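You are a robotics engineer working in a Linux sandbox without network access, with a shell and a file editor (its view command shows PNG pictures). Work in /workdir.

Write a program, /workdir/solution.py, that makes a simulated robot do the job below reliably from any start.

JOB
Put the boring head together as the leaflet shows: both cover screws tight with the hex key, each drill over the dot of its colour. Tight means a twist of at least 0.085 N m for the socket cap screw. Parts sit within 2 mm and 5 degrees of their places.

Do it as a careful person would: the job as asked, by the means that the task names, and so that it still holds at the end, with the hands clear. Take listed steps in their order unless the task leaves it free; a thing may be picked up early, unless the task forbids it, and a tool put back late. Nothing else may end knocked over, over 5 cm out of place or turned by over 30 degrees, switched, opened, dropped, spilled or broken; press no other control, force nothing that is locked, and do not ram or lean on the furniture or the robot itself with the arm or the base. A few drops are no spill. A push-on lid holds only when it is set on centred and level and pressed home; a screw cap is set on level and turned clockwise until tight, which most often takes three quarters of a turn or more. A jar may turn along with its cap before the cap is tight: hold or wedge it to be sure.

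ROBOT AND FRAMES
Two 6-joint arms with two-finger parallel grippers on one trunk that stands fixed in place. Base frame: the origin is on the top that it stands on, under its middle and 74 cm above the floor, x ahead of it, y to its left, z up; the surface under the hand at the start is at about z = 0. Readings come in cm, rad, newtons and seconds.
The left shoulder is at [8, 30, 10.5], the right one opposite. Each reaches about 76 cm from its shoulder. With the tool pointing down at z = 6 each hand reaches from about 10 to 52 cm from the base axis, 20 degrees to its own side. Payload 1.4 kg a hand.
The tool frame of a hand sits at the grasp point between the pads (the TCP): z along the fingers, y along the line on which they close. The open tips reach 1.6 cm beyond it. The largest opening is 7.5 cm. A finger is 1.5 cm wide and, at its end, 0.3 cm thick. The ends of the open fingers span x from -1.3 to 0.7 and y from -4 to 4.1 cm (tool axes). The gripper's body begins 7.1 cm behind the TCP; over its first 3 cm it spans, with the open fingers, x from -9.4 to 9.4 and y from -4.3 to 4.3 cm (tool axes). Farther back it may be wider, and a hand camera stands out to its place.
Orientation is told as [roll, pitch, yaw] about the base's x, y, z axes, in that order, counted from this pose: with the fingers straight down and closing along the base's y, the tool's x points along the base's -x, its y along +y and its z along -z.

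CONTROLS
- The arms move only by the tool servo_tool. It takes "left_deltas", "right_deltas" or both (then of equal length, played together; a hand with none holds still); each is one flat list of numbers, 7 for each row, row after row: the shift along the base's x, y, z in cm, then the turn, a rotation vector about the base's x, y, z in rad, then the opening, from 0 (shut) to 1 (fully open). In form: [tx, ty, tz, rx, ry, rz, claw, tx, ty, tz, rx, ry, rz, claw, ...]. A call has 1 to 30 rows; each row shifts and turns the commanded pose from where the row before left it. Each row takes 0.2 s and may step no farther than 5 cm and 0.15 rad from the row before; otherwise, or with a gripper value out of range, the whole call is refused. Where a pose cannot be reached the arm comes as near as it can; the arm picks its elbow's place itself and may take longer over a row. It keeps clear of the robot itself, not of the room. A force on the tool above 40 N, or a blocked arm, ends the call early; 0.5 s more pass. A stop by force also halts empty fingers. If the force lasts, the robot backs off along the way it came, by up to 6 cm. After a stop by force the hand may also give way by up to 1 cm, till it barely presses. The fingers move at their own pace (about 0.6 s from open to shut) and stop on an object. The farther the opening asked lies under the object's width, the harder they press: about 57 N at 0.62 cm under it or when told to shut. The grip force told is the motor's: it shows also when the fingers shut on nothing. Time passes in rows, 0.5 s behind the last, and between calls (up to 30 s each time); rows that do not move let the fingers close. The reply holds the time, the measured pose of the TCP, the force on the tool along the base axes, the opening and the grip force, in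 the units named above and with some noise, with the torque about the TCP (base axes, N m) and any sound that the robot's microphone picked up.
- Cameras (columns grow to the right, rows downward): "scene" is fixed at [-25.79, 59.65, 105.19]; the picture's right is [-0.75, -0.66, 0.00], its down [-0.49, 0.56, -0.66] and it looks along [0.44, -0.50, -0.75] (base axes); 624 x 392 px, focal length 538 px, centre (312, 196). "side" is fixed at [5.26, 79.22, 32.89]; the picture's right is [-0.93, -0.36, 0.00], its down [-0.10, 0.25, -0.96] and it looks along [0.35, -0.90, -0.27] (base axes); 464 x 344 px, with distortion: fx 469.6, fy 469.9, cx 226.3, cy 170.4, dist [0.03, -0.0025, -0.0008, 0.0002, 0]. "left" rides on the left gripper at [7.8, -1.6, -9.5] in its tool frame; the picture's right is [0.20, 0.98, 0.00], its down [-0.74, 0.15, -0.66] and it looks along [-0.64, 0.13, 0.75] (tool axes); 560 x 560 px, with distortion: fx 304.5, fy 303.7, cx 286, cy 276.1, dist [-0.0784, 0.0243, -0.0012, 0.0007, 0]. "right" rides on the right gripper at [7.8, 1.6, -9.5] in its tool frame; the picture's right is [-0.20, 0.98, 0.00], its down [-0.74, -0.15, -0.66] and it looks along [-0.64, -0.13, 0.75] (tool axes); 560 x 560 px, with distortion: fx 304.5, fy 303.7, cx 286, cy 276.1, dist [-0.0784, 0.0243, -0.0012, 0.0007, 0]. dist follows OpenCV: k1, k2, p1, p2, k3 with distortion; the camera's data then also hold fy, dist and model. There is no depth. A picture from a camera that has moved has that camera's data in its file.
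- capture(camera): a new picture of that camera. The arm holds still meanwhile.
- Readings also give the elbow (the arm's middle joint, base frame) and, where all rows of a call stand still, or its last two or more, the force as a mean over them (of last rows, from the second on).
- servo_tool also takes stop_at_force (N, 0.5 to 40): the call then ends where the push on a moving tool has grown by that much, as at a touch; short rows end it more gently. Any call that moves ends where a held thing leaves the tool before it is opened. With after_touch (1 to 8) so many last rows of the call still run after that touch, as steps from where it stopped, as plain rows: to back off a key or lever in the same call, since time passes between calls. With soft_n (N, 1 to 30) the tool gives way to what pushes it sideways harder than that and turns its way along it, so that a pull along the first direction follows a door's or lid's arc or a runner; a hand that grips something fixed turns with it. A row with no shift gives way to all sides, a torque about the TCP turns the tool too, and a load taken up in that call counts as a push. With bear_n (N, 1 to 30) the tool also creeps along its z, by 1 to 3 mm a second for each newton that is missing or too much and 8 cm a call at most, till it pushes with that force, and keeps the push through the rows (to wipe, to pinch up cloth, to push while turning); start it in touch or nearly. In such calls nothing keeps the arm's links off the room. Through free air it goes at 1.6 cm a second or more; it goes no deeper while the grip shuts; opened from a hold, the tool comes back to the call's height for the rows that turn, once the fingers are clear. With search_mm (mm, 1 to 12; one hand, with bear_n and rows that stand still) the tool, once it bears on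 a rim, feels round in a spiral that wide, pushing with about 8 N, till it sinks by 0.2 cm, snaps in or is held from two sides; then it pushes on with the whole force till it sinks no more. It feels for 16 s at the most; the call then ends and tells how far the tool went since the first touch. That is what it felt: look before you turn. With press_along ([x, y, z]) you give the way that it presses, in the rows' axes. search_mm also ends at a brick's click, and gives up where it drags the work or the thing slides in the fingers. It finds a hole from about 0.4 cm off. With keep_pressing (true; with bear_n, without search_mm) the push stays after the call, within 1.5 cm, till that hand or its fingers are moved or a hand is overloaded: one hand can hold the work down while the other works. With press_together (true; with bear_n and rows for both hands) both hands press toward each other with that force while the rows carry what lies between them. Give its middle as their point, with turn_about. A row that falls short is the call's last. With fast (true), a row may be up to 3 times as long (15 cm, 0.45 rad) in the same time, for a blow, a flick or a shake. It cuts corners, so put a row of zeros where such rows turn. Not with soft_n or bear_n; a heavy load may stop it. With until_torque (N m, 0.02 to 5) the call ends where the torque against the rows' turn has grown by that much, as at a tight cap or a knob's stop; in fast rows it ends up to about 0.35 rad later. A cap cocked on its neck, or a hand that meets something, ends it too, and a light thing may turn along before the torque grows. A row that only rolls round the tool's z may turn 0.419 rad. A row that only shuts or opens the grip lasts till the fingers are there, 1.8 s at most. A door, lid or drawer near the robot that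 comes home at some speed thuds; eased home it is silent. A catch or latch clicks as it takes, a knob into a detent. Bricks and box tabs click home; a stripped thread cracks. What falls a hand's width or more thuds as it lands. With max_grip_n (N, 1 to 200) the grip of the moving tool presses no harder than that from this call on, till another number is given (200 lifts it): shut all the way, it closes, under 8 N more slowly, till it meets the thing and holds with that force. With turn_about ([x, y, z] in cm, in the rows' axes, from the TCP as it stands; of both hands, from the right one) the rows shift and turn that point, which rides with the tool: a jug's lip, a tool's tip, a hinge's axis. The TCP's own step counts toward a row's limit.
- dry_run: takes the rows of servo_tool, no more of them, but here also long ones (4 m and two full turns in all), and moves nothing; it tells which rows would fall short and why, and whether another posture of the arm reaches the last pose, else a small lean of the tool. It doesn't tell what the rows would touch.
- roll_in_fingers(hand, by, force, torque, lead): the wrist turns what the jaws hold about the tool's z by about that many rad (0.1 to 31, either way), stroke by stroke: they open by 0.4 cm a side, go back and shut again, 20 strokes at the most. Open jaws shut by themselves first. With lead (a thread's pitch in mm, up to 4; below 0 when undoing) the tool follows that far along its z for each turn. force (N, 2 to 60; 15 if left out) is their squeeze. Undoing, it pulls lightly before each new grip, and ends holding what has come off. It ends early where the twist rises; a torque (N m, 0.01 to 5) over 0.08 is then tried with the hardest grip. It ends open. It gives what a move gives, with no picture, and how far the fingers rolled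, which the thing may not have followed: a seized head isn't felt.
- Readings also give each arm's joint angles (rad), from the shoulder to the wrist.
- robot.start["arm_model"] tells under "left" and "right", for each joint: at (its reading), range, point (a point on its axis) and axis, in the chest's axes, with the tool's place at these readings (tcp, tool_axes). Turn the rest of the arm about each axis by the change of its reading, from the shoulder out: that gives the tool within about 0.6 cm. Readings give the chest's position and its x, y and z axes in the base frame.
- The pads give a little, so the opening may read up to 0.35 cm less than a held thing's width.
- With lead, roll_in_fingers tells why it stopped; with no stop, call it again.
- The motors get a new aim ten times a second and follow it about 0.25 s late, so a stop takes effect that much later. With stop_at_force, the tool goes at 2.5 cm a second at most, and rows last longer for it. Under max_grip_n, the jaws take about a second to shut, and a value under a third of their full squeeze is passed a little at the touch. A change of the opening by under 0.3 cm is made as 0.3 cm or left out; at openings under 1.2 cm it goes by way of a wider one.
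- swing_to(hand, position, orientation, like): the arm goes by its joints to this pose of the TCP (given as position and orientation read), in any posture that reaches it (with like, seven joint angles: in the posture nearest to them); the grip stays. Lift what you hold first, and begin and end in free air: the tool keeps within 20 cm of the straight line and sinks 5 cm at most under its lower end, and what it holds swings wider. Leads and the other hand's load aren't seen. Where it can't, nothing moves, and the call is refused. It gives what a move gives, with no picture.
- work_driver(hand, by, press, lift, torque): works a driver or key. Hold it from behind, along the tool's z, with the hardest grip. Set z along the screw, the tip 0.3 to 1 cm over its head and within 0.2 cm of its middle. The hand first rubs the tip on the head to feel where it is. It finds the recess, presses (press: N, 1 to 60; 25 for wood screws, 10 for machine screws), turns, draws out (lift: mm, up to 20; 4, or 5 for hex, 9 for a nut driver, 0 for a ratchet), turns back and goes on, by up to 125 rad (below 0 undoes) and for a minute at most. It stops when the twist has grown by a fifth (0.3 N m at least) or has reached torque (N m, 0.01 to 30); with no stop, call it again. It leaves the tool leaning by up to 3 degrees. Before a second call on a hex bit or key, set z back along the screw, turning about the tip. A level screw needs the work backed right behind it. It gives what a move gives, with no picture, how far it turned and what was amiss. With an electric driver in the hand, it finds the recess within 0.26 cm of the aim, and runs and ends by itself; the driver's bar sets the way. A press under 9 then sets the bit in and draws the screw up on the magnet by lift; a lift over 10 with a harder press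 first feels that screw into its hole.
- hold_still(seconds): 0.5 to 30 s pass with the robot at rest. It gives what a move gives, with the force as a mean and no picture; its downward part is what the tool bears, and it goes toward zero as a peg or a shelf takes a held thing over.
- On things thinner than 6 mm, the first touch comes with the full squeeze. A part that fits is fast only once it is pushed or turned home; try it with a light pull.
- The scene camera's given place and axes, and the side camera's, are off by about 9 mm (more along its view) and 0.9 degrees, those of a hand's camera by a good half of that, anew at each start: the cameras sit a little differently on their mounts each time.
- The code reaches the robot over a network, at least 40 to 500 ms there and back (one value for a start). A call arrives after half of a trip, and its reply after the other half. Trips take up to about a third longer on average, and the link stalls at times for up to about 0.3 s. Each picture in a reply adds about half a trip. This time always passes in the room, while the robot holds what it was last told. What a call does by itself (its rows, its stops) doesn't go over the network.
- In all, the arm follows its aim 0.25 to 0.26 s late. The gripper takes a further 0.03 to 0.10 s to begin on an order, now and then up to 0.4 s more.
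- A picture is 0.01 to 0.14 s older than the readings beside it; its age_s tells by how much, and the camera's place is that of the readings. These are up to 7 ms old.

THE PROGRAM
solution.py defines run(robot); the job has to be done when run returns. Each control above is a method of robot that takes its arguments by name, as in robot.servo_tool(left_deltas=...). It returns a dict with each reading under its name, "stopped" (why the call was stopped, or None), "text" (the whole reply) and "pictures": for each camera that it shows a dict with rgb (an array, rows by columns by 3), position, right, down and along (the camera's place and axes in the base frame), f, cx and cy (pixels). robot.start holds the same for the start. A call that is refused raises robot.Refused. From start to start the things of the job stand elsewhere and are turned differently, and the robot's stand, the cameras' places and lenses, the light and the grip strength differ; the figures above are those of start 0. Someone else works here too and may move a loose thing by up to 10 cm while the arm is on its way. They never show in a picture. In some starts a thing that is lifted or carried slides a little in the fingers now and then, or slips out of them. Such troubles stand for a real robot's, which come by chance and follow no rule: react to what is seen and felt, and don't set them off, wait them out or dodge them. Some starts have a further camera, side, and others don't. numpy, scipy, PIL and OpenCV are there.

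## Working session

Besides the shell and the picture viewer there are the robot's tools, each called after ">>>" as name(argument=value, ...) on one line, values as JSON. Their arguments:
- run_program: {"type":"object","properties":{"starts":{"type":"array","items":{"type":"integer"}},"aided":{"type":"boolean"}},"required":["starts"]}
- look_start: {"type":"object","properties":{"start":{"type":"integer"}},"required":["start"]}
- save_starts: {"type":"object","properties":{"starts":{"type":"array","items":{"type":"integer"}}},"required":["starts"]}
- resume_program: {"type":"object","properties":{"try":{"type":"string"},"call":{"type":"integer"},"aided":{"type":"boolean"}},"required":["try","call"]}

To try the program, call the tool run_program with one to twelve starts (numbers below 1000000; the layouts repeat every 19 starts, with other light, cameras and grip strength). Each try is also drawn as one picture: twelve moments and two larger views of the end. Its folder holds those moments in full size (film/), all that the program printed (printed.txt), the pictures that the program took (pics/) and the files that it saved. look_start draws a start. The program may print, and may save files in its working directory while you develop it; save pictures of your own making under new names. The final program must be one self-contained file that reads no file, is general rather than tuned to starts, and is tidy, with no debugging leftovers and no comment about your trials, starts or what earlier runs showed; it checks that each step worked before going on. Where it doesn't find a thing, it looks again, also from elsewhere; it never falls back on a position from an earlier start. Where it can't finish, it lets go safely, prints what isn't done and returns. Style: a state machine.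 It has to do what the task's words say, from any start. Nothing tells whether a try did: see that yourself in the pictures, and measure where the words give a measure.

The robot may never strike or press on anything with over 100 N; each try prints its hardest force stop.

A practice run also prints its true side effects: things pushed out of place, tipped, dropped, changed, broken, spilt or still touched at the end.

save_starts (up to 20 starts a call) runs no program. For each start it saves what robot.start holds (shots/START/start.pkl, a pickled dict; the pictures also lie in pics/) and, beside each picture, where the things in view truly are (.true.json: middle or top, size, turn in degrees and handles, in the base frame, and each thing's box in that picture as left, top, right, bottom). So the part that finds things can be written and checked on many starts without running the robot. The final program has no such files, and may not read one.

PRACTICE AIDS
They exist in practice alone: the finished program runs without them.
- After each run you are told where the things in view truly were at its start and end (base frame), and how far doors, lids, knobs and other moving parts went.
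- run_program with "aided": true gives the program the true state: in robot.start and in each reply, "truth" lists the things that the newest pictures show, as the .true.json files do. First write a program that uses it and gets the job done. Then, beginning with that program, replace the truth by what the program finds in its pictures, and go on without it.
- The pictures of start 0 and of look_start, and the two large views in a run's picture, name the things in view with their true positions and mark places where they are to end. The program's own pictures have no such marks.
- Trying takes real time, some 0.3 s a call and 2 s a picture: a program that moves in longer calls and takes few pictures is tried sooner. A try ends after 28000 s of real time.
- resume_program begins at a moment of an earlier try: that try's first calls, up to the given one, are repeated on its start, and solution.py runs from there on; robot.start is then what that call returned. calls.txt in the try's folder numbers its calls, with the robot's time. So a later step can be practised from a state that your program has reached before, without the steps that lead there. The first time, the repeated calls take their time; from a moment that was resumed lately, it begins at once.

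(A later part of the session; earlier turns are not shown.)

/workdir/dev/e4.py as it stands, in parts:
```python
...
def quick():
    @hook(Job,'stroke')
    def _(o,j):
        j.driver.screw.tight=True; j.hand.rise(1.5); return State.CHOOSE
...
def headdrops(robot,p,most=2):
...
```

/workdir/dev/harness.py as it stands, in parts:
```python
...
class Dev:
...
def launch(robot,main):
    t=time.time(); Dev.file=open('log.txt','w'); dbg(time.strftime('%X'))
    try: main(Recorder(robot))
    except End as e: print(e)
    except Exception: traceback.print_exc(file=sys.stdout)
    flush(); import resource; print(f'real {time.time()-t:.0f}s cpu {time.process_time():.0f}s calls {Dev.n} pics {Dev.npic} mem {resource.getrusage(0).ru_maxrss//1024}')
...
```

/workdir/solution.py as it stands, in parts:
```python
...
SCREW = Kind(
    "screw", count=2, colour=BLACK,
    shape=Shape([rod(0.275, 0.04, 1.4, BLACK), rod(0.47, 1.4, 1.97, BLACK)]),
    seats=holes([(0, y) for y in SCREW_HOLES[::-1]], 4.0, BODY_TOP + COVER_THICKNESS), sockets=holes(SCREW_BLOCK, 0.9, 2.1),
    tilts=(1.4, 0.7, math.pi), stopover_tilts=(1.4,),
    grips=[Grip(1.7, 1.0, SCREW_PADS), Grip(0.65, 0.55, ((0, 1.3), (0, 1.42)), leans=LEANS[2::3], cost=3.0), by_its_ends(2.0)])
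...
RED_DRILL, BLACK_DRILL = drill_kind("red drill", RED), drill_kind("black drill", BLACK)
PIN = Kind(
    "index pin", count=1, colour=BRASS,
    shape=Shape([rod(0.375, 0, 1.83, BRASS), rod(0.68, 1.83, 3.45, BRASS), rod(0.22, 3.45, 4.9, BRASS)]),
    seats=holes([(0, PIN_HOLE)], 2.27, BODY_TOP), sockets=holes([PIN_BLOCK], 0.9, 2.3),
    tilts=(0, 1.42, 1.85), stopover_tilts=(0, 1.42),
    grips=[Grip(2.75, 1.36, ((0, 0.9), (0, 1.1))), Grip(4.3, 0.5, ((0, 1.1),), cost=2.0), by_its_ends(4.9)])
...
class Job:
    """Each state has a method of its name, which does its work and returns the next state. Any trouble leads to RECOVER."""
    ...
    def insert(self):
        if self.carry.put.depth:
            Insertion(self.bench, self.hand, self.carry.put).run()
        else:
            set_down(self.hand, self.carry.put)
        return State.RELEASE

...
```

```bash
cd /workdir && cat src/j_job.py
```

```text
# ---------------------------------------------------------------------------
# The job: a state machine
# ---------------------------------------------------------------------------

SURVEY_LOOKS = 20       # at most, before the work begins
LOOKS_AFTER_LOSS = 6    # for a part that has got away, while there is other work to do
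MOST_LOOKS = 45         # for a part that a step needs
MOST_SETBACKS = 14      # in one step
FINAL_LOOKS = 3


class State(Enum):
    LOCATE = auto()         # find the kit in the fixed cameras' pictures
    CHOOSE = auto()         # decide what comes next
    SEARCH = auto()         # look for parts with a hand's camera
    READ_DOTS = auto()      # look at the coloured dots on the housing
    NUDGE = auto()          # push a part to where it can be gripped
    TAKE = auto()           # grip a part and lift it
    BRING = auto()          # carry it over its place
    INSERT = auto()         # put it in, or down
    RELEASE = auto()        # let go, and see whether it sits there
    APPROACH = auto()       # bring the key over a screw
    STROKE = auto()         # turn the screw by one stroke
    PULL_TIGHT = auto()     # turn on till the twist is high enough
    RECOVER = auto()        # get clear after a trouble, and look anew
    DUMP = auto()           # lay down a part that is held badly
    INSPECT = auto()        # look over the finished head
    GIVE_UP = auto()        # leave the assembly, and put the key back
    FINISH = auto()         # park the hands and report
    DONE = auto()


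@dataclass(frozen=True)
class Step:
    """A part goes to a place; or, where it drives, the key tightens the screw in that place."""
    kind: Kind
    place: Place
    drives: bool = False

    def __str__(self):
        where = f"at y = {self.place.offset[1, 3]:.1f} cm in the head"
        if self.kind is KEY:
            return f"tighten the screw {where}" if self.drives else "put the key back into its block"
        return f"put the {self.kind.name} into its place {where}"


class Job:
    """Each state has a method of its name, which does its work and returns the next state. Any trouble leads to RECOVER."""

    def __init__(self, robot):
        self.robot, self.bench, self.key_home = robot, None, None
        self.step = self.part = self.carry = self.push = self.driver = None
        self.hand, self.when_held = None, State.BRING
        self.looks = 0          # since the last part was taken
        self.setbacks = 0       # in this step
        self.fumbles = 0        # with the part that is held
        self.inspections = 0    # since the last part was taken
        self.given_up = False

    def run(self):
        state = State.LOCATE
        while state is not State.DONE:
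            try:
                state = getattr(self, state.name.lower())()
            except (Trouble, self.robot.Refused) as trouble:
                print(f"Setback: {trouble}.")
                self.setbacks += 1
                state = State.RECOVER

    @property
    def whim(self):
        """How far the plans stray from the best one, so that a try that has failed isn't merely repeated."""
        return 0.3 * max(self.setbacks - 1, 0)

    def open_steps(self):
        """What is still to be done, in the leaflet's order."""
        bench, seats = self.bench, self.bench.housing.seats
        steps = [Step(kind, seat) for kind in (SPINDLE, COVER, SCREW) for seat in seats[kind] if not bench.seated(seat)]
        steps += [Step(KEY, seat, drives=True) for seat in seats[SCREW] if not (bench.seated(seat) and bench.seated(seat).tight)]
        steps += [Step(RED_DRILL if redness > 0 else BLACK_DRILL, seat) for seat, redness in zip(seats[RED_DRILL], bench.redness)
                  if not bench.seated(seat)]
        steps += [Step(PIN, seat) for seat in seats[PIN] if not bench.seated(seat)]
        gaps = [difference(key.pose, KEY.aligned(self.key_home.pose, key.pose)) for key in bench.loose(KEY) if self.key_home]
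        if self.key_home and not any(norm(gap[:3]) < 0.5 and norm(gap[3:]) < 0.3 for gap in gaps):
            steps.append(Step(KEY, self.key_home))
        return steps

    def planner(self, part, without=(), keep_clear=None):
        stopovers = [place for place in self.bench.stopovers(part) if keep_clear is None or norm(place.pose[:2, 3] - keep_clear[:2]) > 7]
        return Planner(self.bench.room([part, *without]), self.bench.hands, part, stopovers, self.whim)

    def plan(self, part, step, without=()):
        planner = self.planner(part, without)
        return planner.to(driving_station(step.place) if step.drives else planner.station(step.place))

    def begin(self, part, chain, drives=False):
        self.part, self.carry, self.hand = part, chain[0], chain[0].hand
        self.when_held = State.APPROACH if drives and len(chain) == 1 else State.BRING
        return self.when_held if self.hand.held else State.TAKE

    def locate(self):
        """Finds the kit in the pictures of the fixed cameras; if need be again, with the hands out of the way."""
        pictures, cameras = self.robot.start["pictures"], [name for name in ("scene", "side") if name in self.robot.start["pictures"]]
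        for _ in range(4):
            for name in cameras:
                kit = locate_kit(pictures[name])
                if kit is not None:
                    self.bench = Bench(self.robot, kit)
                    self.hand = self.bench.hands[0]
                    self.hand.open_to(FULL_OPENING)
                    return State.CHOOSE
            self.robot.servo_tool(left_deltas=[-2, 3, 1, 0, 0, 0, 1] * 2, right_deltas=[-2, -3, 1, 0, 0, 0, 1] * 2)
            pictures = {name: self.robot.capture(camera=name)["pictures"][name] for name in cameras}
        print("Not done: nothing of the job, as the kit was not found.")
        return State.DONE

    def choose(self):
        """Decides what to do next from what is known of the bench."""
        bench = self.bench
        is_lacking = any(bench.lacks(kind) for kind in KINDS)
        if not bench.surveyed:
            if self.looks < SURVEY_LOOKS and (is_lacking or not all(hand.is_calibrated for hand in bench.hands)):
                return State.SEARCH
            bench.surveyed = True
        steps = [step for step in self.open_steps() if not self.given_up or step.place is self.key_home]
        if not steps:
            return State.DUMP if bench.holder else State.INSPECT if self.inspections < FINAL_LOOKS else State.FINISH
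        if steps[0] != self.step:
            self.step, self.setbacks = steps[0], 0
        if bench.holder:
            return self.choose_for_held(bench.holder.held, steps)
        if self.step.kind in (RED_DRILL, BLACK_DRILL) and bench.unread_dots.any():
            return State.READ_DOTS if self.looks < MOST_LOOKS else State.GIVE_UP
        if not bench.loose(self.step.kind):
            return State.SEARCH if self.looks < MOST_LOOKS else State.GIVE_UP
        if is_lacking and self.looks < LOOKS_AFTER_LOSS and bench.unseen.sum() > 10:
            return State.SEARCH
        return self.choose_part()

    def choose_for_held(self, part, steps):
        """A held part goes on to its place if its turn has come and it sits well in the fingers, and else aside."""
        step = next((step for step in steps if step.kind is part.kind and (step == self.step or step.place is self.key_home)), None)
        if step and self.fumbles < 2:
            chain = self.plan(part, step)
            if cost_of(chain) < math.inf:
                return self.begin(part, chain, step.drives)
        chain = self.planner(part).aside()
        return self.begin(part, chain) if self.fumbles < 4 and cost_of(chain) < math.inf else State.DUMP

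    def choose_part(self):
        """Picks the part for the step, or one that is in the way."""
        bench, step = self.bench, self.step
        for other in bench.in_the_way(step.kind, step.place):
            chain = self.plan(other, step) if other.kind is step.kind else self.planner(other, keep_clear=other.middle).aside()
            return self.begin(other, chain, step.drives and other.kind is KEY) if cost_of(chain) < math.inf else self.choose_push([other])
        parts, plans = sorted(bench.loose(step.kind), key=lambda part: norm(part.middle - step.place.pose[:3, 3])), []
        for part in parts:
            plans.append((part, self.plan(part, step)))
            if cost_of(plans[-1][1]) < CARRY_COST + 2:
                break
        part, chain = min(plans, key=lambda plan: cost_of(plan[1]))
        if cost_of(chain) < math.inf:
            return self.begin(part, chain, step.drives)
        for part in parts:
            near = [other for other in bench.parts if other is not part and not other.seat and norm(other.middle - part.middle) < 12]
            if near and cost_of(self.plan(part, step, near)) < math.inf:
                for other in sorted(near, key=lambda other: norm(other.middle - part.middle)):
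                    chain = self.planner(other, keep_clear=part.middle).aside()
                    if cost_of(chain) < math.inf:
                        return self.begin(other, chain)
        return self.choose_push(parts)

    def choose_push(self, parts):
        """Parts that can't be gripped are looked at again from close by, and then pushed to where they can."""
        bench = self.bench
        print(f"Setback: there is no way to grip the {parts[0].kind.name}.")
        self.setbacks += 1
        if self.setbacks >= MOST_SETBACKS:
            return State.GIVE_UP
        for self.part in parts * (self.setbacks >= 2):
            self.push = plan_push(bench.room([self.part]), bench.hands, self.part, self.whim)
            if self.push.cost < math.inf and self.part.seen_from < 30:
                return State.NUDGE
        for part in parts:
            part.seen_from = math.inf
        middles = np.array([part.middle for part in parts])
        return self.look_out(
            bench.hands, lambda picture: picture.shows(picture.project(middles), FAR / 2) @ norm(middles - picture.eye) ** -2)

    def look_out(self, hands, worth):
        self.looks += 1
        self.hand, joints = self.bench.best_lookout(hands, worth)
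        self.hand.open_to(FULL_OPENING)
        self.bench.travel(self.hand, joints)
        self.bench.take_stock(self.bench.look(self.hand))
        return State.CHOOSE

    def search(self):
        bench = self.bench
        if bench.unseen.sum() < 5:
            bench.suspect_everywhere()
        hands = [hand for hand in bench.hands if not hand.is_calibrated]
        return self.look_out(hands if hands and self.looks > 8 else bench.hands, bench.worth_for_search)

    def read_dots(self):
        return self.look_out(self.bench.hands, self.bench.worth_for_dots)

    def inspect(self):
        self.inspections += 1
        return self.look_out(self.bench.hands, self.bench.worth_for_check)

    def nudge(self):
        self.hand, self.looks = self.push.hand, 0
        nudge(self.bench, self.part, self.push)
        return State.CHOOSE

    def take(self):
        self.looks = self.fumbles = self.inspections = 0
        if self.part.kind is KEY and self.key_home is None:
            is_upright = tilt_of(self.part.pose) < 0.3
            self.key_home = KEY.sockets[0].moved_to(KEY.sockets[0].pose @ rz(is_upright * yaw_of(self.part.pose)))
        take_up(self.bench, self.part, self.carry)
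        if self.when_held is State.BRING:
            planner = self.planner(self.hand.held)
            self.carry = planner.carry(planner.start, planner.station(self.carry.put))
        return self.when_held if self.carry.cost < math.inf else State.CHOOSE

    def bring(self):
        bring_over(self.bench, self.hand, self.carry.put)
        return State.INSERT

    def insert(self):
        if self.carry.put.depth:
            Insertion(self.bench, self.hand, self.carry.put).run()
        else:
            set_down(self.hand, self.carry.put)
        return State.RELEASE

    def release(self):
        """Whether the part sits where it should is seen in the picture taken here: a step stays open until it does."""
        let_go(self.bench, self.hand)
        self.setbacks += 0.5
        return State.CHOOSE if self.setbacks < MOST_SETBACKS else State.GIVE_UP

    def approach(self):
        self.driver = Driver(self.bench, self.hand, self.bench.seated(self.step.place))
        self.driver.approach()
        return State.STROKE

    def stroke(self):
        if self.driver.misses > 17 or self.driver.strokes > 30:
            raise Trouble("the key does not drive the screw home")
        if self.driver.make_stroke():
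            return State.PULL_TIGHT
        self.driver.go_back()
        return State.STROKE

    def pull_tight(self):
        is_tight = self.driver.pull_tight()
        self.driver.ease_off()
        if not is_tight:
            self.driver.go_back()
            return State.STROKE
        self.driver.check_seated()
        self.fumbles = 0
        return State.CHOOSE

    def recover(self):
        """Gets the hand clear, finds out whether it still holds its part, and looks at what is there now."""
        bench, hand = self.bench, self.hand
        if self.setbacks >= MOST_SETBACKS:
            return State.GIVE_UP
        if hand.has_lost_hold:
            bench.suspect((hand.pose @ hand.held.pose)[:3, 3])
            hand.held, self.looks = None, 0
            hand.rise(3)
        self.fumbles += 1
        for _ in range(3):
            if clearance(bench.room(), hand, hand.joints[None], hand.balls())[0] < BERTH / 2:
                hand.rise(2.5)
        if hand.held:
            hand.open_to(0)
            picture = bench.look(hand)
            self.fumbles += not find_held(bench, hand, picture)
            bench.take_stock(picture, hand.held.kind.shape.placed(hand.pose @ hand.held.pose))
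        else:
            hand.open_to(max(hand.width, 3.5))
            bench.take_stock(bench.look(hand))
        return State.CHOOSE

    def dump(self):
        lay_down(self.bench, self.bench.holder)
        self.looks = 0
        return State.CHOOSE

    def give_up(self):
        """Leaves the assembly as it is; what remains is to put down what is held and to return the key."""
        if self.given_up:
            return State.FINISH
        self.given_up, self.setbacks, self.looks = True, 0, 0
        return State.RECOVER

    def finish(self):
        for hand in self.bench.hands:
            try:
                if hand.held:
                    lay_down(self.bench, hand)
                self.bench.park(hand)
            except (Trouble, self.robot.Refused) as trouble:
                print(f"Not done: clear the {hand.name} hand, as {trouble}.")
        steps = self.open_steps()
        print("\n".join(f"Not done: {step}." for step in steps) or "The boring head is put together.")
        return State.DONE


def run(robot):
    Job(robot).run()
```

```bash
cd /workdir && cat old/stub_head.py old/stub_chaos.py && cat dev/e4.py
```

```text
import sys; sys.path.insert(0,'/workdir/dev')
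from e4 import *
def run(robot):
    Dev.limit=1700; quick(); headdrops(robot,{SPINDLE:0.15,SCREW:0.4,RED_DRILL:0.25,BLACK_DRILL:0.25,PIN:0.6},4); launch(robot, lambda r: Job(r).run())
import sys; sys.path.insert(0,'/workdir/dev')
from e4 import *
def run(robot):
    Dev.limit=1800; quick(); chaos(robot,0.22,KINDS,4); launch(robot, lambda r: Job(r).run())
from harness import *
from plan0 import desc, truth_parts
def rd(h):
    r=h.reply; return f"F{np.array(r[h.name+'_wrist_force'])} T{np.array(r[h.name+'_torque'])} w{h.width:.2f}"
def held(h): return ph(h.pose@h.held.pose)
def org(b):
    k=SHOULDERS['left']@inv(b.hands[0].calibration.shoulder); return (32.5 if k[0,3]<35 else 37.5, 5*round(k[1,3]/5))
def truths(b):
    t=Dev.truth
    if not t: return []
    if isinstance(t,dict): t=t.get('things',t)
    return truth_parts([x for x in t if 'centre' in x and 'yaw' in x and 'tilt' in x],org(b))
def err(b,kind,T):
    m=apply(T,kind.middle); c=[p for p in truths(b) if p.kind is kind]
    if not c: return '(no truth)'
    p=min(c,key=lambda p:norm(p.middle-m))
    return f'(err {m-p.middle} true t{math.degrees(tilt_of(p.pose)):.0f})' if norm(p.middle-m)<2 else '(FALSE?)'
def pm(p): return f"{p.kind.name}{p.middle.round(1)}t{math.degrees(tilt_of(p.pose)):.0f}"+('*' if p.seat else '')
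def hook(obj,name):
    def deco(f):
        o=getattr(obj,name); setattr(obj,name,lambda *a,**k: f(o,*a,**k))
    return deco
@hook(core,'find_held')
def _(o,b,h,p):
    old=h.held.pose; ok=o(b,h,p); f,g=Dev.all[-2:]; k=shift(z=h.grip.height)
    dbg('  held',ok,f'firm s{f.support:.2f} n{f.count} slid s{g.support:.2f}',dd(h.held.pose@k,old@k),held(h),err(b,h.held.kind,h.pose@h.held.pose)); return ok
@hook(Hand,'move_to')
def _(o,h,T,**k):
    o(h,T,**k)
    if k.get('touching') and h.held: dbg('    touch',(T@h.held.pose)[:3,3],held(h),rd(h))
@hook(Driver,'turn')
def _(o,d,*a,**k):
    s=o(d,*a,**k); dbg('    turned',bool(s),held(d.hand),f'top {d.top:.2f} c{d.centre} spin {d.spin:.2f}',rd(d.hand)) if k or a[1]<d.top else 0
    return s
@hook(Bench,'take_stock')
def _(o,b,p,*a):
    old={q:q.seat for q in b.parts}; o(b,p,*a)
    s=''.join(f' +{pm(q)}{err(b,q.kind,q.pose)}' for q in b.parts if q not in old)+''.join(f' -{pm(q)}' for q in old if q not in b.parts)
    s+=''.join(f' ={pm(q)}{err(b,q.kind,q.pose)}' for q in old if q in b.parts and old[q] is not q.seat)
    if s or not p.trusted: dbg('  stock',s if p.trusted else 'untrusted')
@hook(Job,'begin')
def _(o,j,part,chain,drives=False):
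    dbg('PLAN',j.step,'|',pm(part) if not j.bench.holder else 'held '+part.kind.name,desc(chain)); return o(j,part,chain,drives)
def watch(name):
    @hook(Job,name)
    def _(o,j):
        if name=='choose': os.makedirs(Dev.out+'/s',exist_ok=True); save(j,f'{Dev.out}/s/{Dev.n}.pkl')
        elif name not in ('stroke','bring','insert'): dbg(name.upper())
        try: return o(j)
        except Trouble as t: dbg('TROUBLE',name,t); raise
for _s in State:
    if _s is not State.DONE: watch(_s.name.lower())
def quick():
    @hook(Job,'stroke')
    def _(o,j):
        j.driver.screw.tight=True; j.hand.rise(1.5); return State.CHOOSE
def go(j,state=State.CHOOSE):
    j.locate=lambda: state; j.run()
def pack(parts): return [(p.kind.name,p.pose,None if p.seat is None else p.seat.housing.seats[p.kind].index(p.seat),p.tight) for p in parts]
@hook(Bench,'look')
def _(o,b,h,**k):
    p=o(b,h,**k)
    with open(Dev.out+'/looks.pkl','ab') as f:
        pickle.dump(dict(n=Dev.n,npic=Dev.npic,hand=h.name,pose=p.pose,trusted=p.trusted,tint=p.tint,mount=h.calibration.mount,width=h.width,org=org(b),
            held=h.held and (h.held.kind.name,h.pose@h.held.pose),parts=pack(b.parts),truth=pack(truths(b)),fixtures=b.surroundings,housing=b.housing.pose),f)
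    return p
@hook(Bench,'move_housing')
def _(o,b,T):
    t=[p for p in truths(b) if p.kind is COVER and abs(p.pose[0,3])<2]
    dbg('  housing',T[:2,3],f'{math.degrees(yaw_of(T)):.2f}',t and f'cover {t[0].pose[:2,3]}'); o(b,T)
@hook(core,'range_by_touch')
def _(o,b,h,z,m):
    old=h.pose@h.held.pose; o(b,h,z,m); dbg('  ranged',dd(h.pose@h.held.pose,old),f's{Dev.last.support:.2f}',err(b,h.held.kind,h.pose@h.held.pose))
@hook(Job,'nudge')
def _(o,j):
    dbg('  push',pm(j.part),j.push.hand.name,ph(j.push.start),j.push.way,j.push.cost); return o(j)
def chaos(robot,p=0.25,kinds=KINDS,most=4):
    "lets go of held parts on their way, to practise what follows a fall"
    rnd=np.random.default_rng(int(robot.start['pictures']['scene']['rgb'].sum())); n=[0]
    @hook(Bench,'follow')
    def _(o,b,h,path):
        if h.held and h.held.kind in kinds and len(path)>4 and n[0]<most and rnd.random()<(p if h.held.kind is not COVER else 2*p):
            n[0]+=1; h.drive(path[1:rnd.integers(3,len(path))]); dbg('CHAOS',h.held.kind.name,held(h))
            h.open_to(h.width+2); h.open_to(0); raise Trouble('chaos: still held')
        o(b,h,path)
def keytruth():
    t=Dev.truth or []
    if isinstance(t,dict): t=t.get('things',t)
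    return [(x.get('centre'),x.get('yaw'),x.get('tilt'),x.get('size')) for x in t if 'key' in x.get('name','') and 'block' not in x.get('name','')]
def keydrops(robot,most=3):
    "only the key: it is taken out and let fall, again and again"
    rnd=np.random.default_rng(int(robot.start['pictures']['scene']['rgb'].sum())); n=[0]
    @hook(Job,'open_steps')
    def _(o,j): return [s for s in o(j) if s.place is j.key_home]
    @hook(Job,'inspect')
    def _(o,j):
        b=j.bench; dbg('HOME',n[0],keytruth())
        if n[0]>=most or not b.loose(KEY) or j.given_up: return State.FINISH
        key=b.loose(KEY)[0]; pl=j.planner(key); pl.grasps=[g for g in pl.grasps if g.grip is HANDLE_GRIP]
        c=pl.carry(pl.start,pl.station(Place(key.pose,2.8)))
        if c.cost==math.inf: return State.FINISH
        j.begin(key,[c]); j.take(); h=j.hand; n[0]+=1; j.step=None
        for k in range(200):
            T=shift(rnd.uniform(-13,3),rnd.uniform(-24,b.midway+8),rnd.uniform(3,11))@rz(rnd.uniform(0,6.3))@inv(h.held.pose)
            q=h.calibration.joints(T)
            if joint_margin(q)>0.1 and clearance(b.room(),h,q[None],h.balls())[0]>1: break
        b.travel(h,q); dbg('CHAOS',held(h)); h.open_to(h.width+2); h.open_to(0); raise Trouble('chaos')
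    @hook(Bench,'take_stock')
    def _(o,b,p,*a):
        o(b,p,*a)
        for k in b.loose(KEY):
            if k.seen_from<25 and keytruth(): dbg('   key',pm(k),f'hz{k.pose[2,1]:.2f}',np.array(keytruth()[0][0])-(*org(b),0),keytruth()[0][1:3])
def headdrops(robot,p,most=2):
    "lets go of held parts near the end of their way to the head"
    rnd=np.random.default_rng(int(robot.start['pictures']['scene']['rgb'].sum())); n=[0]
    @hook(Job,'bring')
    def _(o,j):
        b,h=j.bench,j.hand
        if j.carry.put.housing and n[0]<most and rnd.random()<p.get(h.held.kind,0):
            n[0]+=1
            for k in range(20):
                T=shift(rnd.uniform(-2.5,2.5),rnd.uniform(-3,3),max(h.held.kind.lift,j.carry.put.depth+0.8)+rnd.uniform(0,3))@j.carry.put.pose@inv(h.held.pose)
                q=h.calibration.joints(T)
                if joint_margin(q)>0.05 and clearance(b.room(),h,q[None],h.balls())[0]>0.5: break
            b.travel(h,q); dbg('CHAOS',h.held.kind.name,held(h)); h.open_to(h.width+2); h.send(np.zeros((3,6))); h.open_to(0); raise Trouble('chaos: still held')
        return o(j)
```

```bash
cd /workdir && cat > old/stub_head2.py <<'E'
import sys; sys.path.insert(0,'/workdir/dev')
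from e4 import *
def run(robot):
    Dev.limit=1700; quick(); headdrops(robot,{SCREW:0.7,RED_DRILL:0.1,BLACK_DRILL:0.1,PIN:0.3},4); launch(robot, lambda r: Job(r).run())
E
cp old/stub_head2.py solution.py; awk 'length>140' src/*.py | head
```

```text
(no output)
```

>>> run_program(starts=[85,86,95,116,83,89,92,98], aided=true)

```text
start 85: the program ran to its end; ended at 1014 s after 771 calls; force stops 0; side effects: none; picture: runs/041_start85/film.png
truly, at the start (base frame, cm): geared spindle middle [44.8, 42.7, 3.5], turned -25.0 degrees; red dowel drill middle [39.5, -13.0, 4.1], turned -90.0 degrees; geared spindle middle [46.9, 34.4, 3.5], turned 137.0 degrees; black dowel drill middle [39.5, -17.4, 4.1], turned -90.0 degrees; geared spindle middle [49.7, 26.7, 3.5], turned 127.0 degrees; red dowel drill middle [34.5, -21.8, 4.1], turned -90.0 degrees; geared spindle middle [32.9, 41.0, 3.7], turned -90.0 degrees; black dowel drill middle [34.5, -13.0, 4.1], turned -90.0 degrees; geared spindle middle [23.8, 34.9, 3.5], turned 134.0 degrees; red dowel drill middle [39.5, -21.8, 4.1], turned -90.0 degrees; geared spindle middle [23.8, 17.8, 3.5], turned 103.0 degrees; black dowel drill middle [34.5, -17.4, 4.1], turned -90.0 degrees; gear cover plate middle [48.3, 10.0, 2.2], turned -89.0 degrees; brass index pin middle [23.9, -20.4, 3.4], turned -129.0 degrees; socket cap screw middle [28.0, 24.4, 1.3], turned -74.0 degrees; socket cap screw middle [30.5, 8.4, 1.3], turned 32.0 degrees
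truly, at the end (base frame, cm): geared spindle middle [37.5, 14.8, 4.7], turned -112.0 degrees; red dowel drill middle [37.6, 18.0, 8.2], turned -56.0 degrees; geared spindle middle [37.6, 18.0, 4.7], turned 37.0 degrees; black dowel drill middle [37.5, 8.4, 8.2], turned -68.0 degrees; geared spindle middle [37.5, 5.2, 4.7], turned 61.0 degrees; red dowel drill middle [37.5, 5.2, 8.2], turned -65.0 degrees; geared spindle middle [37.5, 11.6, 4.7], turned 158.0 degrees; black dowel drill middle [37.5, 14.8, 8.2], turned -65.0 degrees; geared spindle middle [37.5, 8.4, 4.7], turned -14.0 degrees; red dowel drill middle [37.5, 11.6, 8.2], turned -55.0 degrees; geared spindle middle [37.5, 2.0, 4.7], turned 121.0 degrees; black dowel drill middle [37.5, 2.0, 8.2], turned -73.0 degrees; gear cover plate middle [37.5, 10.0, 4.5], turned -90.0 degrees; brass index pin middle [37.5, -4.4, 4.8], turned -146.0 degrees; socket cap screw middle [37.5, 21.2, 5.0], turned 93.0 degrees; socket cap screw middle [37.5, -1.2, 5.0], turned -133.0 degrees
Setback: the spindle slipped out of the left hand.
Setback: the screw is not as it was.
Setback: the screw slipped out of the left hand.
Setback: the screw is not as it was.
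Setback: the screw slipped out of the left hand.
The boring head is put together.
real 1909s cpu 218s calls 771 pics 182 mem 687

start 86: the program ran to its end; ended at 957 s after 551 calls; force stops 0; side effects: none; picture: runs/041_start86/film.png
truly, at the start (base frame, cm): geared spindle middle [40.2, 32.4, 3.5], turned -174.0 degrees; red dowel drill middle [34.5, -13.0, 4.1], turned -90.0 degrees; geared spindle middle [46.7, 36.3, 3.5], turned -34.0 degrees; black dowel drill middle [34.5, -17.4, 4.1], turned -90.0 degrees; geared spindle middle [39.9, 41.2, 3.5], turned 179.0 degrees; red dowel drill middle [29.5, -21.8, 4.1], turned -90.0 degrees; geared spindle middle [21.3, 19.5, 3.5], turned 72.0 degrees; black dowel drill middle [29.5, -13.0, 4.1], turned -90.0 degrees; geared spindle middle [18.2, 5.0, 3.5], turned 99.0 degrees; red dowel drill middle [34.5, -21.8, 4.1], turned -90.0 degrees; geared spindle middle [34.9, 47.2, 3.5], turned -117.0 degrees; black dowel drill middle [29.5, -17.4, 4.1], turned -90.0 degrees; gear cover plate middle [43.3, 10.0, 2.2], turned -89.0 degrees; brass index pin middle [19.1, 30.4, 3.4], turned -75.0 degrees; socket cap screw middle [25.8, 43.8, 1.3], turned 114.0 degrees; socket cap screw middle [25.9, -2.7, 1.3], turned -131.0 degrees
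truly, at the end (base frame, cm): geared spindle middle [32.6, 8.5, 4.7], turned 96.0 degrees; red dowel drill middle [34.5, -13.0, 4.1], turned -90.0 degrees; geared spindle middle [32.6, 11.7, 4.7], turned -141.0 degrees; black dowel drill middle [34.5, -17.4, 4.1], turned -90.0 degrees; geared spindle middle [32.6, 14.9, 4.7], turned 70.0 degrees; red dowel drill middle [29.5, -21.8, 4.1], turned -90.0 degrees; geared spindle middle [32.6, 5.3, 4.7], turned 57.0 degrees; black dowel drill middle [29.5, -13.0, 4.1], turned -90.0 degrees; geared spindle middle [32.7, 2.1, 4.7], turned 115.0 degrees; red dowel drill middle [34.5, -21.8, 4.1], turned -90.0 degrees; geared spindle middle [32.6, 18.1, 4.7], turned 126.0 degrees; black dowel drill middle [29.5, -17.4, 4.1], turned -90.0 degrees; gear cover plate middle [32.6, 10.0, 4.5], turned -90.0 degrees; brass index pin middle [19.1, 30.4, 3.4], turned -75.0 degrees; socket cap screw middle [32.7, 2.1, 6.3], turned -132.0 degrees
Setback: the screw slipped out of the right hand.
Setback: there is no way to grip the screw.
Not done: put the screw into its place at y = 11.2 cm in the head.
Not done: tighten the screw at y = -11.2 cm in the head.
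Not done: tighten the screw at y = 11.2 cm in the head.
Not done: put the red drill into its place at y = 8.0 cm in the head.
Not done: put the black drill into its place at y = 4.8 cm in the head.
Not done: put the red drill into its place at y = 1.6 cm in the head.
Not done: put the black drill into its place at y = -1.6 cm in the head.
Not done: put the red drill into its place at y = -4.8 cm in the head.
Not done: put the black drill into its place at y = -8.0 cm in the head.
Not done: put the index pin into its place at y = -14.4 cm in the head.
real 1425s cpu 180s calls 551 pics 147 mem 687

start 95: the program ran to its end; ended at 1192 s after 869 calls; force stops 0; side effects: none; picture: runs/041_start95/film.png
truly, at the start (base frame, cm): geared spindle middle [51.9, 11.1, 3.5], turned -155.0 degrees; red dowel drill middle [39.5, -28.0, 4.1], turned -90.0 degrees; geared spindle middle [46.7, 23.7, 3.5], turned -168.0 degrees; black dowel drill middle [39.5, -32.4, 4.1], turned -90.0 degrees; geared spindle middle [47.9, 18.1, 3.5], turned -51.0 degrees; red dowel drill middle [34.5, -36.8, 4.1], turned -90.0 degrees; geared spindle middle [23.7, 18.8, 3.5], turned -110.0 degrees; black dowel drill middle [34.5, -28.0, 4.1], turned -90.0 degrees; geared spindle middle [30.9, 34.1, 2.6], turned 104.0 degrees; red dowel drill middle [39.5, -36.8, 4.1], turned -90.0 degrees; geared spindle middle [28.8, 4.0, 3.5], turned -7.0 degrees; black dowel drill middle [34.5, -32.4, 4.1], turned -90.0 degrees; gear cover plate middle [48.3, -5.0, 2.2], turned -89.0 degrees; brass index pin middle [51.3, -33.5, 3.4], turned 82.0 degrees; socket cap screw middle [21.0, 2.7, 0.9], turned -176.0 degrees; socket cap screw middle [28.1, -28.8, 1.3], turned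 -110.0 degrees
truly, at the end (base frame, cm): geared spindle middle [37.7, -9.9, 4.7], turned 146.0 degrees; red dowel drill middle [37.8, 2.9, 8.2], turned -51.0 degrees; geared spindle middle [37.8, -0.3, 4.7], turned 129.0 degrees; black dowel drill middle [37.7, -6.7, 8.2], turned -50.0 degrees; geared spindle middle [37.7, -6.7, 4.7], turned -96.0 degrees; red dowel drill middle [37.7, -9.9, 8.2], turned -45.0 degrees; geared spindle middle [37.7, -3.5, 4.7], turned -115.0 degrees; black dowel drill middle [37.8, -0.3, 8.2], turned -45.0 degrees; geared spindle middle [37.8, 2.9, 4.7], turned 9.0 degrees; red dowel drill middle [37.7, -3.5, 8.2], turned -44.0 degrees; geared spindle middle [37.6, -13.1, 4.7], turned -43.0 degrees; black dowel drill middle [37.6, -13.1, 8.2], turned -48.0 degrees; gear cover plate middle [37.7, -5.1, 4.5], turned -91.0 degrees; brass index pin middle [37.6, -19.5, 4.8], turned 105.0 degrees; socket cap screw middle [37.9, 6.1, 5.0], turned -4.0 degrees; yellow t-handle hex key middle [48.1, -32.1, 5.6], turned -89.0 degrees
Setback: the fingers closed to 0.00 cm on the screw.
Setback: the screw slipped out of the right hand.
Setback: the screw is not as it was.
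Setback: the screw slipped out of the right hand.
Setback: the screw slipped out of the right hand.
Setback: the screw slipped out of the right hand.
Setback: there is no way to grip the screw.
Setback: there is no way to grip the screw.
The boring head is put together.
real 2137s cpu 197s calls 869 pics 201 mem 684

start 116: the program ran to its end; ended at 1008 s after 719 calls; force stops 0; side effects: none; picture: runs/041_start116/film.png
truly, at the start (base frame, cm): geared spindle middle [45.8, 36.6, 3.5], turned -171.0 degrees; red dowel drill middle [39.5, -18.0, 4.1], turned -90.0 degrees; geared spindle middle [46.4, 20.8, 3.5], turned 102.0 degrees; black dowel drill middle [39.5, -22.4, 4.1], turned -90.0 degrees; geared spindle middle [52.2, 29.6, 3.5], turned 167.0 degrees; red dowel drill middle [34.5, -26.8, 4.1], turned -90.0 degrees; geared spindle middle [38.9, 41.6, 3.5], turned 27.0 degrees; black dowel drill middle [34.5, -18.0, 4.1], turned -90.0 degrees; geared spindle middle [22.1, 2.7, 3.5], turned -29.0 degrees; red dowel drill middle [39.5, -26.8, 4.1], turned -90.0 degrees; geared spindle middle [26.3, 16.2, 3.5], turned -18.0 degrees; black dowel drill middle [34.5, -22.4, 4.1], turned -90.0 degrees; gear cover plate middle [48.3, 5.0, 2.2], turned -89.0 degrees; brass index pin middle [26.4, 20.4, 3.4], turned -5.0 degrees; socket cap screw middle [49.3, -16.3, 1.3], turned -6.0 degrees; yellow t-handle hex key middle [48.0, -22.0, 5.6], turned -90.0 degrees
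truly, at the end (base frame, cm): geared spindle middle [37.6, 9.8, 4.7], turned 88.0 degrees; red dowel drill middle [37.6, 13.0, 8.2], turned -60.0 degrees; geared spindle middle [37.6, 3.4, 4.7], turned 27.0 degrees; black dowel drill middle [37.6, 3.4, 8.2], turned -48.0 degrees; geared spindle middle [37.6, 6.6, 4.7], turned 104.0 degrees; red dowel drill middle [37.6, 0.2, 8.2], turned -71.0 degrees; geared spindle middle [37.6, 13.0, 4.7], turned -83.0 degrees; black dowel drill middle [37.6, 9.8, 8.2], turned -50.0 degrees; geared spindle middle [37.5, -3.0, 4.7], turned -36.0 degrees; red dowel drill middle [37.6, 6.6, 8.2], turned -55.0 degrees; geared spindle middle [37.6, 0.2, 4.7], turned -57.0 degrees; black dowel drill middle [37.5, -3.0, 8.2], turned -72.0 degrees; gear cover plate middle [37.5, 5.0, 4.5], turned -90.0 degrees; brass index pin middle [37.5, -9.4, 4.8], turned -70.0 degrees; socket cap screw middle [37.5, -6.2, 5.0], turned 168.0 degrees
Setback: the screw is not as it was.
Setback: the screw slipped out of the left hand.
Setback: there is no way to grip the screw.
The boring head is put together.
real 1823s cpu 143s calls 719 pics 157 mem 670

start 83: the program ran to its end; ended at 1038 s after 653 calls; force stops 0; side effects: none; picture: runs/041_start83/film.png
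truly, at the start (base frame, cm): geared spindle middle [45.0, 14.3, 3.5], turned 54.0 degrees; red dowel drill middle [34.5, -28.0, 4.1], turned -90.0 degrees; geared spindle middle [46.0, 23.8, 3.5], turned -110.0 degrees; black dowel drill middle [34.5, -32.4, 4.1], turned -90.0 degrees; geared spindle middle [40.1, 23.1, 3.5], turned 15.0 degrees; red dowel drill middle [29.5, -36.8, 4.1], turned -90.0 degrees; geared spindle middle [17.6, 5.9, 3.5], turned 55.0 degrees; black dowel drill middle [29.5, -28.0, 4.1], turned -90.0 degrees; geared spindle middle [40.6, 32.5, 3.5], turned -174.0 degrees; red dowel drill middle [34.5, -36.8, 4.1], turned -90.0 degrees; geared spindle middle [17.7, -3.4, 3.5], turned -88.0 degrees; black dowel drill middle [29.5, -32.4, 4.1], turned -90.0 degrees; gear cover plate middle [43.3, -5.0, 2.2], turned -89.0 degrees; brass index pin middle [37.8, -34.7, 3.4], turned 130.0 degrees; socket cap screw middle [23.8, -31.9, 1.3], turned -127.0 degrees; socket cap screw middle [42.5, -26.4, 1.3], turned -51.0 degrees
truly, at the end (base frame, cm): geared spindle middle [32.6, -6.7, 4.7], turned -4.0 degrees; red dowel drill middle [32.6, 2.9, 8.2], turned -48.0 degrees; geared spindle middle [32.6, -0.3, 4.7], turned 179.0 degrees; black dowel drill middle [32.6, -6.7, 8.2], turned -49.0 degrees; geared spindle middle [32.6, -3.5, 4.7], turned -49.0 degrees; red dowel drill middle [32.6, -9.9, 8.2], turned -50.0 degrees; geared spindle middle [32.6, -9.9, 4.7], turned 21.0 degrees; black dowel drill middle [32.6, -0.3, 8.2], turned -64.0 degrees; geared spindle middle [32.6, 2.9, 4.7], turned 93.0 degrees; red dowel drill middle [32.6, -3.4, 8.2], turned -32.0 degrees; geared spindle middle [32.5, -13.1, 4.7], turned -119.0 degrees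; black dowel drill middle [32.5, -13.1, 8.2], turned -49.0 degrees; gear cover plate middle [32.6, -5.1, 4.5], turned -90.0 degrees; brass index pin middle [32.5, -19.5, 4.8], turned 176.0 degrees; socket cap screw middle [32.7, 6.1, 5.0], turned 152.0 degrees; socket cap screw middle [32.5, -16.3, 5.1], turned 42.0 degrees
Setback: the screw slipped out of the right hand.
Setback: the screw slipped out of the right hand.
Setback: the screw slipped out of the right hand.
Setback: the screw slipped out of the right hand.
The boring head is put together.
real 1754s cpu 131s calls 653 pics 150 mem 673

start 89: the program ran to its end; ended at 955 s after 631 calls; force stops 0; side effects: none; picture: runs/041_start89/film.png
truly, at the start (base frame, cm): geared spindle middle [40.9, 40.4, 3.5], turned 28.0 degrees; red dowel drill middle [34.5, -13.0, 4.1], turned -90.0 degrees; geared spindle middle [40.4, 28.8, 3.5], turned -147.0 degrees; black dowel drill middle [34.5, -17.4, 4.1], turned -90.0 degrees; geared spindle middle [34.5, 28.6, 3.7], turned -90.0 degrees; red dowel drill middle [29.5, -21.8, 4.1], turned -90.0 degrees; geared spindle middle [20.2, 37.0, 3.5], turned 117.0 degrees; black dowel drill middle [29.5, -13.0, 4.1], turned -90.0 degrees; geared spindle middle [22.0, 26.6, 3.5], turned -168.0 degrees; red dowel drill middle [34.5, -21.8, 4.1], turned -90.0 degrees; geared spindle middle [37.2, 53.5, 1.3], turned 22.0 degrees; black dowel drill middle [29.5, -17.4, 4.1], turned -90.0 degrees; gear cover plate middle [43.3, 10.0, 2.2], turned -89.0 degrees; brass index pin middle [46.5, -14.4, 3.4], turned 127.0 degrees; socket cap screw middle [19.5, 19.0, 1.3], turned -82.0 degrees; socket cap screw middle [44.4, -10.5, 1.3], turned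 -37.0 degrees
truly, at the end (base frame, cm): geared spindle middle [32.5, 11.6, 4.7], turned -87.0 degrees; red dowel drill middle [34.5, -13.0, 4.1], turned -90.0 degrees; geared spindle middle [32.5, 18.0, 4.7], turned -172.0 degrees; black dowel drill middle [34.5, -17.4, 4.1], turned -90.0 degrees; geared spindle middle [32.5, 2.0, 4.7], turned -131.0 degrees; red dowel drill middle [29.5, -21.8, 4.1], turned -90.0 degrees; geared spindle middle [32.5, 8.4, 4.7], turned 43.0 degrees; black dowel drill middle [29.5, -13.0, 4.1], turned -90.0 degrees; geared spindle middle [32.5, 5.2, 4.7], turned -63.0 degrees; red dowel drill middle [34.5, -21.8, 4.1], turned -90.0 degrees; geared spindle middle [32.5, 14.8, 4.7], turned -173.0 degrees; black dowel drill middle [29.5, -17.4, 4.1], turned -90.0 degrees; gear cover plate middle [32.5, 9.9, 4.5], turned -90.0 degrees; brass index pin middle [46.5, -14.4, 3.4], turned 127.0 degrees; socket cap screw middle [32.5, -1.2, 5.1], turned -166.0 degrees; socket cap screw middle [32.3, 1.9, 6.9], turned -131.0 degrees
Setback: the spindle slipped out of the left hand.
Setback: the screw slipped out of the left hand.
Setback: the screw slipped out of the right hand.
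Not done: put the screw into its place at y = 11.2 cm in the head.
Not done: tighten the screw at y = -11.2 cm in the head.
Not done: tighten the screw at y = 11.2 cm in the head.
Not done: put the red drill into its place at y = 8.0 cm in the head.
Not done: put the black drill into its place at y = 4.8 cm in the head.
Not done: put the red drill into its place at y = 1.6 cm in the head.
Not done: put the black drill into its place at y = -1.6 cm in the head.
Not done: put the red drill into its place at y = -4.8 cm in the head.
Not done: put the black drill into its place at y = -8.0 cm in the head.
Not done: put the index pin into its place at y = -14.4 cm in the head.
real 1639s cpu 247s calls 631 pics 159 mem 684

start 92: the program ran to its end; ended at 921 s after 766 calls; force stops 0; side effects: none; picture: runs/041_start92/film.png
truly, at the start (base frame, cm): geared spindle middle [44.1, 24.9, 3.5], turned 92.0 degrees; red dowel drill middle [39.5, -28.0, 4.1], turned -90.0 degrees; geared spindle middle [51.5, 21.1, 3.5], turned 99.0 degrees; black dowel drill middle [39.5, -32.4, 4.1], turned -90.0 degrees; geared spindle middle [43.1, 13.2, 3.5], turned 145.0 degrees; red dowel drill middle [34.5, -36.8, 4.1], turned -90.0 degrees; geared spindle middle [24.5, 7.5, 3.5], turned 129.0 degrees; black dowel drill middle [34.5, -28.0, 4.1], turned -90.0 degrees; geared spindle middle [24.3, 17.5, 3.5], turned 97.0 degrees; red dowel drill middle [39.5, -36.8, 4.1], turned -90.0 degrees; geared spindle middle [35.9, 33.1, 3.5], turned 74.0 degrees; black dowel drill middle [34.5, -32.4, 4.1], turned -90.0 degrees; gear cover plate middle [48.3, -5.0, 2.2], turned -89.0 degrees; brass index pin middle [42.4, -36.2, 3.4], turned 25.0 degrees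; socket cap screw middle [24.3, -2.7, 1.3], turned 128.0 degrees; socket cap screw middle [30.4, -26.4, 1.3], turned -124.0 degrees
truly, at the end (base frame, cm): geared spindle middle [37.5, -0.2, 4.7], turned 22.0 degrees; red dowel drill middle [37.5, 3.0, 8.2], turned -49.0 degrees; geared spindle middle [37.5, -3.4, 4.7], turned 42.0 degrees; black dowel drill middle [37.5, -13.0, 8.2], turned -34.0 degrees; geared spindle middle [37.5, -9.8, 4.7], turned 115.0 degrees; red dowel drill middle [37.5, -9.8, 8.2], turned -45.0 degrees; geared spindle middle [37.5, -13.0, 4.7], turned 95.0 degrees; black dowel drill middle [37.5, -0.2, 8.2], turned -26.0 degrees; geared spindle middle [37.5, -6.6, 4.7], turned 36.0 degrees; red dowel drill middle [37.5, -3.4, 8.2], turned -34.0 degrees; geared spindle middle [37.5, 3.0, 4.7], turned -1.0 degrees; black dowel drill middle [37.5, -6.6, 8.2], turned -45.0 degrees; gear cover plate middle [37.5, -5.0, 4.5], turned -90.0 degrees; brass index pin middle [37.5, -19.4, 4.8], turned -6.0 degrees; socket cap screw middle [37.5, -16.2, 5.0], turned 163.0 degrees; socket cap screw middle [37.6, 6.2, 5.0], turned -63.0 degrees
Setback: the screw slipped out of the right hand.
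Setback: the screw slipped out of the left hand.
Setback: the black drill slipped out of the right hand.
Setback: the black drill slipped out of the right hand.
The boring head is put together.
real 1827s cpu 181s calls 766 pics 181 mem 673

start 98: the program ran to its end; ended at 1023 s after 622 calls; force stops 0; side effects: none; picture: runs/041_start98/film.png
truly, at the start (base frame, cm): geared spindle middle [40.6, 22.2, 3.5], turned -77.0 degrees; red dowel drill middle [34.5, -18.0, 4.1], turned -90.0 degrees; geared spindle middle [44.8, 36.0, 3.5], turned -28.0 degrees; black dowel drill middle [34.5, -22.4, 4.1], turned -90.0 degrees; geared spindle middle [39.9, 29.7, 3.5], turned -78.0 degrees; red dowel drill middle [29.5, -26.8, 4.1], turned -90.0 degrees; geared spindle middle [21.6, 14.2, 3.5], turned 78.0 degrees; black dowel drill middle [29.5, -18.0, 4.1], turned -90.0 degrees; geared spindle middle [18.2, 21.3, 3.5], turned 65.0 degrees; red dowel drill middle [34.5, -26.8, 4.1], turned -90.0 degrees; geared spindle middle [16.6, 32.3, 3.5], turned 171.0 degrees; black dowel drill middle [29.5, -22.4, 4.1], turned -90.0 degrees; gear cover plate middle [43.3, 5.0, 2.2], turned -89.0 degrees; brass index pin middle [17.6, 13.8, 3.4], turned 12.0 degrees; socket cap screw middle [18.6, 1.0, 1.3], turned -141.0 degrees; socket cap screw middle [19.7, 3.8, 1.3], turned 54.0 degrees
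truly, at the end (base frame, cm): geared spindle middle [32.5, 0.2, 4.7], turned -133.0 degrees; red dowel drill middle [34.5, -18.0, 4.1], turned -90.0 degrees; geared spindle middle [32.5, 13.0, 4.7], turned -122.0 degrees; black dowel drill middle [34.5, -22.4, 4.1], turned -90.0 degrees; geared spindle middle [32.5, 6.6, 4.7], turned -174.0 degrees; red dowel drill middle [29.5, -26.8, 4.1], turned -90.0 degrees; geared spindle middle [32.5, -3.0, 4.7], turned 42.0 degrees; black dowel drill middle [29.5, -18.0, 4.1], turned -90.0 degrees; geared spindle middle [32.5, 3.4, 4.7], turned -37.0 degrees; red dowel drill middle [34.5, -26.8, 4.1], turned -90.0 degrees; geared spindle middle [32.5, 9.8, 4.7], turned -179.0 degrees; black dowel drill middle [29.5, -22.4, 4.1], turned -90.0 degrees; gear cover plate middle [32.5, 5.0, 4.5], turned -90.0 degrees; brass index pin middle [17.6, 13.8, 3.4], turned 12.0 degrees; socket cap screw middle [30.1, -8.1, 2.9], turned -90.0 degrees; socket cap screw middle [29.6, -8.7, 1.9], turned 41.0 degrees
Setback: the screw slipped out of the right hand.
Setback: the screw is not as it was.
Setback: the screw is not as it was.
Setback: the screw slipped out of the right hand.
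Setback: there is no way to grip the screw.
Setback: there is no way to grip the screw.
Setback: there is no way to grip the screw.
Setback: the screw is not as it was.
Not done: put the screw into its place at y = -11.2 cm in the head.
Not done: put the screw into its place at y = 11.2 cm in the head.
Not done: tighten the screw at y = -11.2 cm in the head.
Not done: tighten the screw at y = 11.2 cm in the head.
Not done: put the red drill into its place at y = 8.0 cm in the head.
Not done: put the black drill into its place at y = 4.8 cm in the head.
Not done: put the red drill into its place at y = 1.6 cm in the head.
Not done: put the black drill into its place at y = -1.6 cm in the head.
Not done: put the red drill into its place at y = -4.8 cm in the head.
Not done: put the black drill into its place at y = -8.0 cm in the head.
Not done: put the index pin into its place at y = -14.4 cm in the head.
real 1567s cpu 257s calls 622 pics 167 mem 680
```

```bash
cd /workdir && cp old/solution_040.py solution.py && cat dev/build.py && python dev/build.py && diff solution.py old/solution_040.py | head -80; python -c "import ast;ast.parse(open('solution.py').read())"; python -m pyflakes solution.py 2>&1 | head
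```

```text
import glob
HEAD='''"""Puts the boring head together: spindles, cover, screws (tightened with the hex key), drills and index pin.

The hand cameras measure everything against a model of the kit, which also calibrates the soft arms as they work.
A state machine (Job) picks the next open step of the leaflet from what the pictures show, carries the part there,
puts it in by touch, and counts the step as done only when a picture shows the part in its place.
"""

'''
s=HEAD+''.join(open(f).read().rstrip('\n')+'\n\n\n' for f in sorted(glob.glob('/workdir/src/[a-y]_*.py'))).rstrip('\n')+'\n'
open('/workdir/solution.py','w').write(s); compile(s,'solution.py','exec'); print(len(s.split('\n')),'lines')
2552 lines
851c851
<     tilts=(1.4, 0.7, math.pi, 0), stopover_tilts=(1.4,),
---
>     tilts=(1.4, 0.7, math.pi), stopover_tilts=(1.4,),
1407c1407
<     for level in (0, MAT_TOP, BODY_TOP + COVER_THICKNESS):
---
>     for level in (0, MAT_TOP):
1430d1429
<         self.levels = np.unique((self.tops.frames[:, 2, 3] + self.tops.sizes[:, 2]).round(1))
1448,1451c1447
<         """From now on the bare faces of the head count as backdrop too. Tells which pixels show them.
< 
<         On the cover's top a black part mirrors the metal and looks grey, so there it is told by being darker than its surroundings.
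<         """
---
>         """From now on the bare faces of the head count as backdrop too. Tells which pixels show them."""
1454,1460c1450,1452
<         grid = np.moveaxis(np.mgrid[1.5:rows:3, 1.5:cols:3][::-1], 0, -1)
<         _, solid, face = (a.reshape(grid.shape[:2]) for a in known.cast(picture.eye, picture.rays(grid.reshape(-1, 2))))
< 
<         def enlarged(mask):
<             return cv2.resize(cv2.erode(mask.astype(np.uint8), np.ones((3, 3))), (cols, rows), interpolation=cv2.INTER_NEAREST)
< 
<         darker = cv2.morphologyEx(np.log(cv2.GaussianBlur(picture.rgb.max(2), (0, 0), 0.7) + 12), cv2.MORPH_BLACKHAT, np.ones((35, 35)))
---
>         rays = picture.rays(np.mgrid[1.5:rows:3, 1.5:cols:3][::-1].reshape(2, -1).T)
>         materials = known.materials[known.cast(picture.eye, rays)[1]].reshape(len(np.arange(1.5, rows, 3)), -1)
>         bare = cv2.erode(np.isin(materials, plain).astype(np.uint8), np.ones((3, 3)))
1462,1463c1454
<         self.evidence[BLACK] = np.where(enlarged(face == 2), (4 * (darker - 0.4)).clip(-1.5, 1.5), self.evidence[BLACK])
<         self.free = enlarged(np.isin(known.materials[solid], plain)) * (picture.sight >= FAR)
---
>         self.free = cv2.resize(bare, (cols, rows), interpolation=cv2.INTER_NEAREST) * (picture.sight >= FAR)
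1489,1490d1479
<         eye, ray, around = self.picture.eye, self.picture.rays([pixel]), 0.7 * np.vstack([np.eye(3)[:2], -np.eye(3)[:2]])
<         behind = eye[2] + ray[0, 2] * self.tops.cast(eye, ray)[0][0]    # the height of what shows there
1493,1498c1482,1486
<             height = apply(upright, kind.mark)[2]
<             for level in self.levels[self.levels + height > behind - 1]:
<                 if abs(self.tops.heights(self.picture.on_plane(pixel, height + level) + around) - level).min() < 0.18:
<                     for heading in kind.headings(tilt, 16 if kind.is_round else 40):
<                         mark = apply(rz(heading) @ upright, kind.mark)
<                         yield shift_by(self.picture.on_plane(pixel, mark[2] + level) - mark) @ rz(heading) @ upright
---
>             place = self.picture.on_plane(pixel, apply(upright, kind.mark)[2] + MAT_TOP)
>             for level in set(self.tops.heights(place + 0.7 * np.vstack([np.eye(3)[:2], -np.eye(3)[:2]])).round(1)):
>                 for heading in kind.headings(tilt, 16 if kind.is_round else 40):
>                     mark = apply(rz(heading) @ upright, kind.mark)
>                     yield shift_by(self.picture.on_plane(pixel, mark[2] + level) - mark) @ rz(heading) @ upright
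1597c1585
<         found += self.coloured(KINDS, missed, 0.9, 0.15, self.free > 0)
---
>         found += self.coloured(KINDS, missed, 0.9, self.free > 0)
1601c1589
<             found += self.coloured(fallen, fallen, 0.6, 0.03, self.include_head())
---
>             found += self.coloured(fallen, fallen, 0.6, self.include_head())
1604c1592
<     def coloured(self, kinds, missed, least_evidence, least_likelihood, region):
---
>     def coloured(self, kinds, missed, least, region):
1607,1608c1595
<             mask = (self.evidence[colour] > least_evidence) & (self.picture.likelihood[colour] > least_likelihood)
<             for pixel, patch in self.blobs(mask, *limits):
---
>             for pixel, patch in self.blobs((self.evidence[colour] > least) & (self.picture.likelihood[colour] > 0.15), *limits):
python3.13: No module named pyflakes
```

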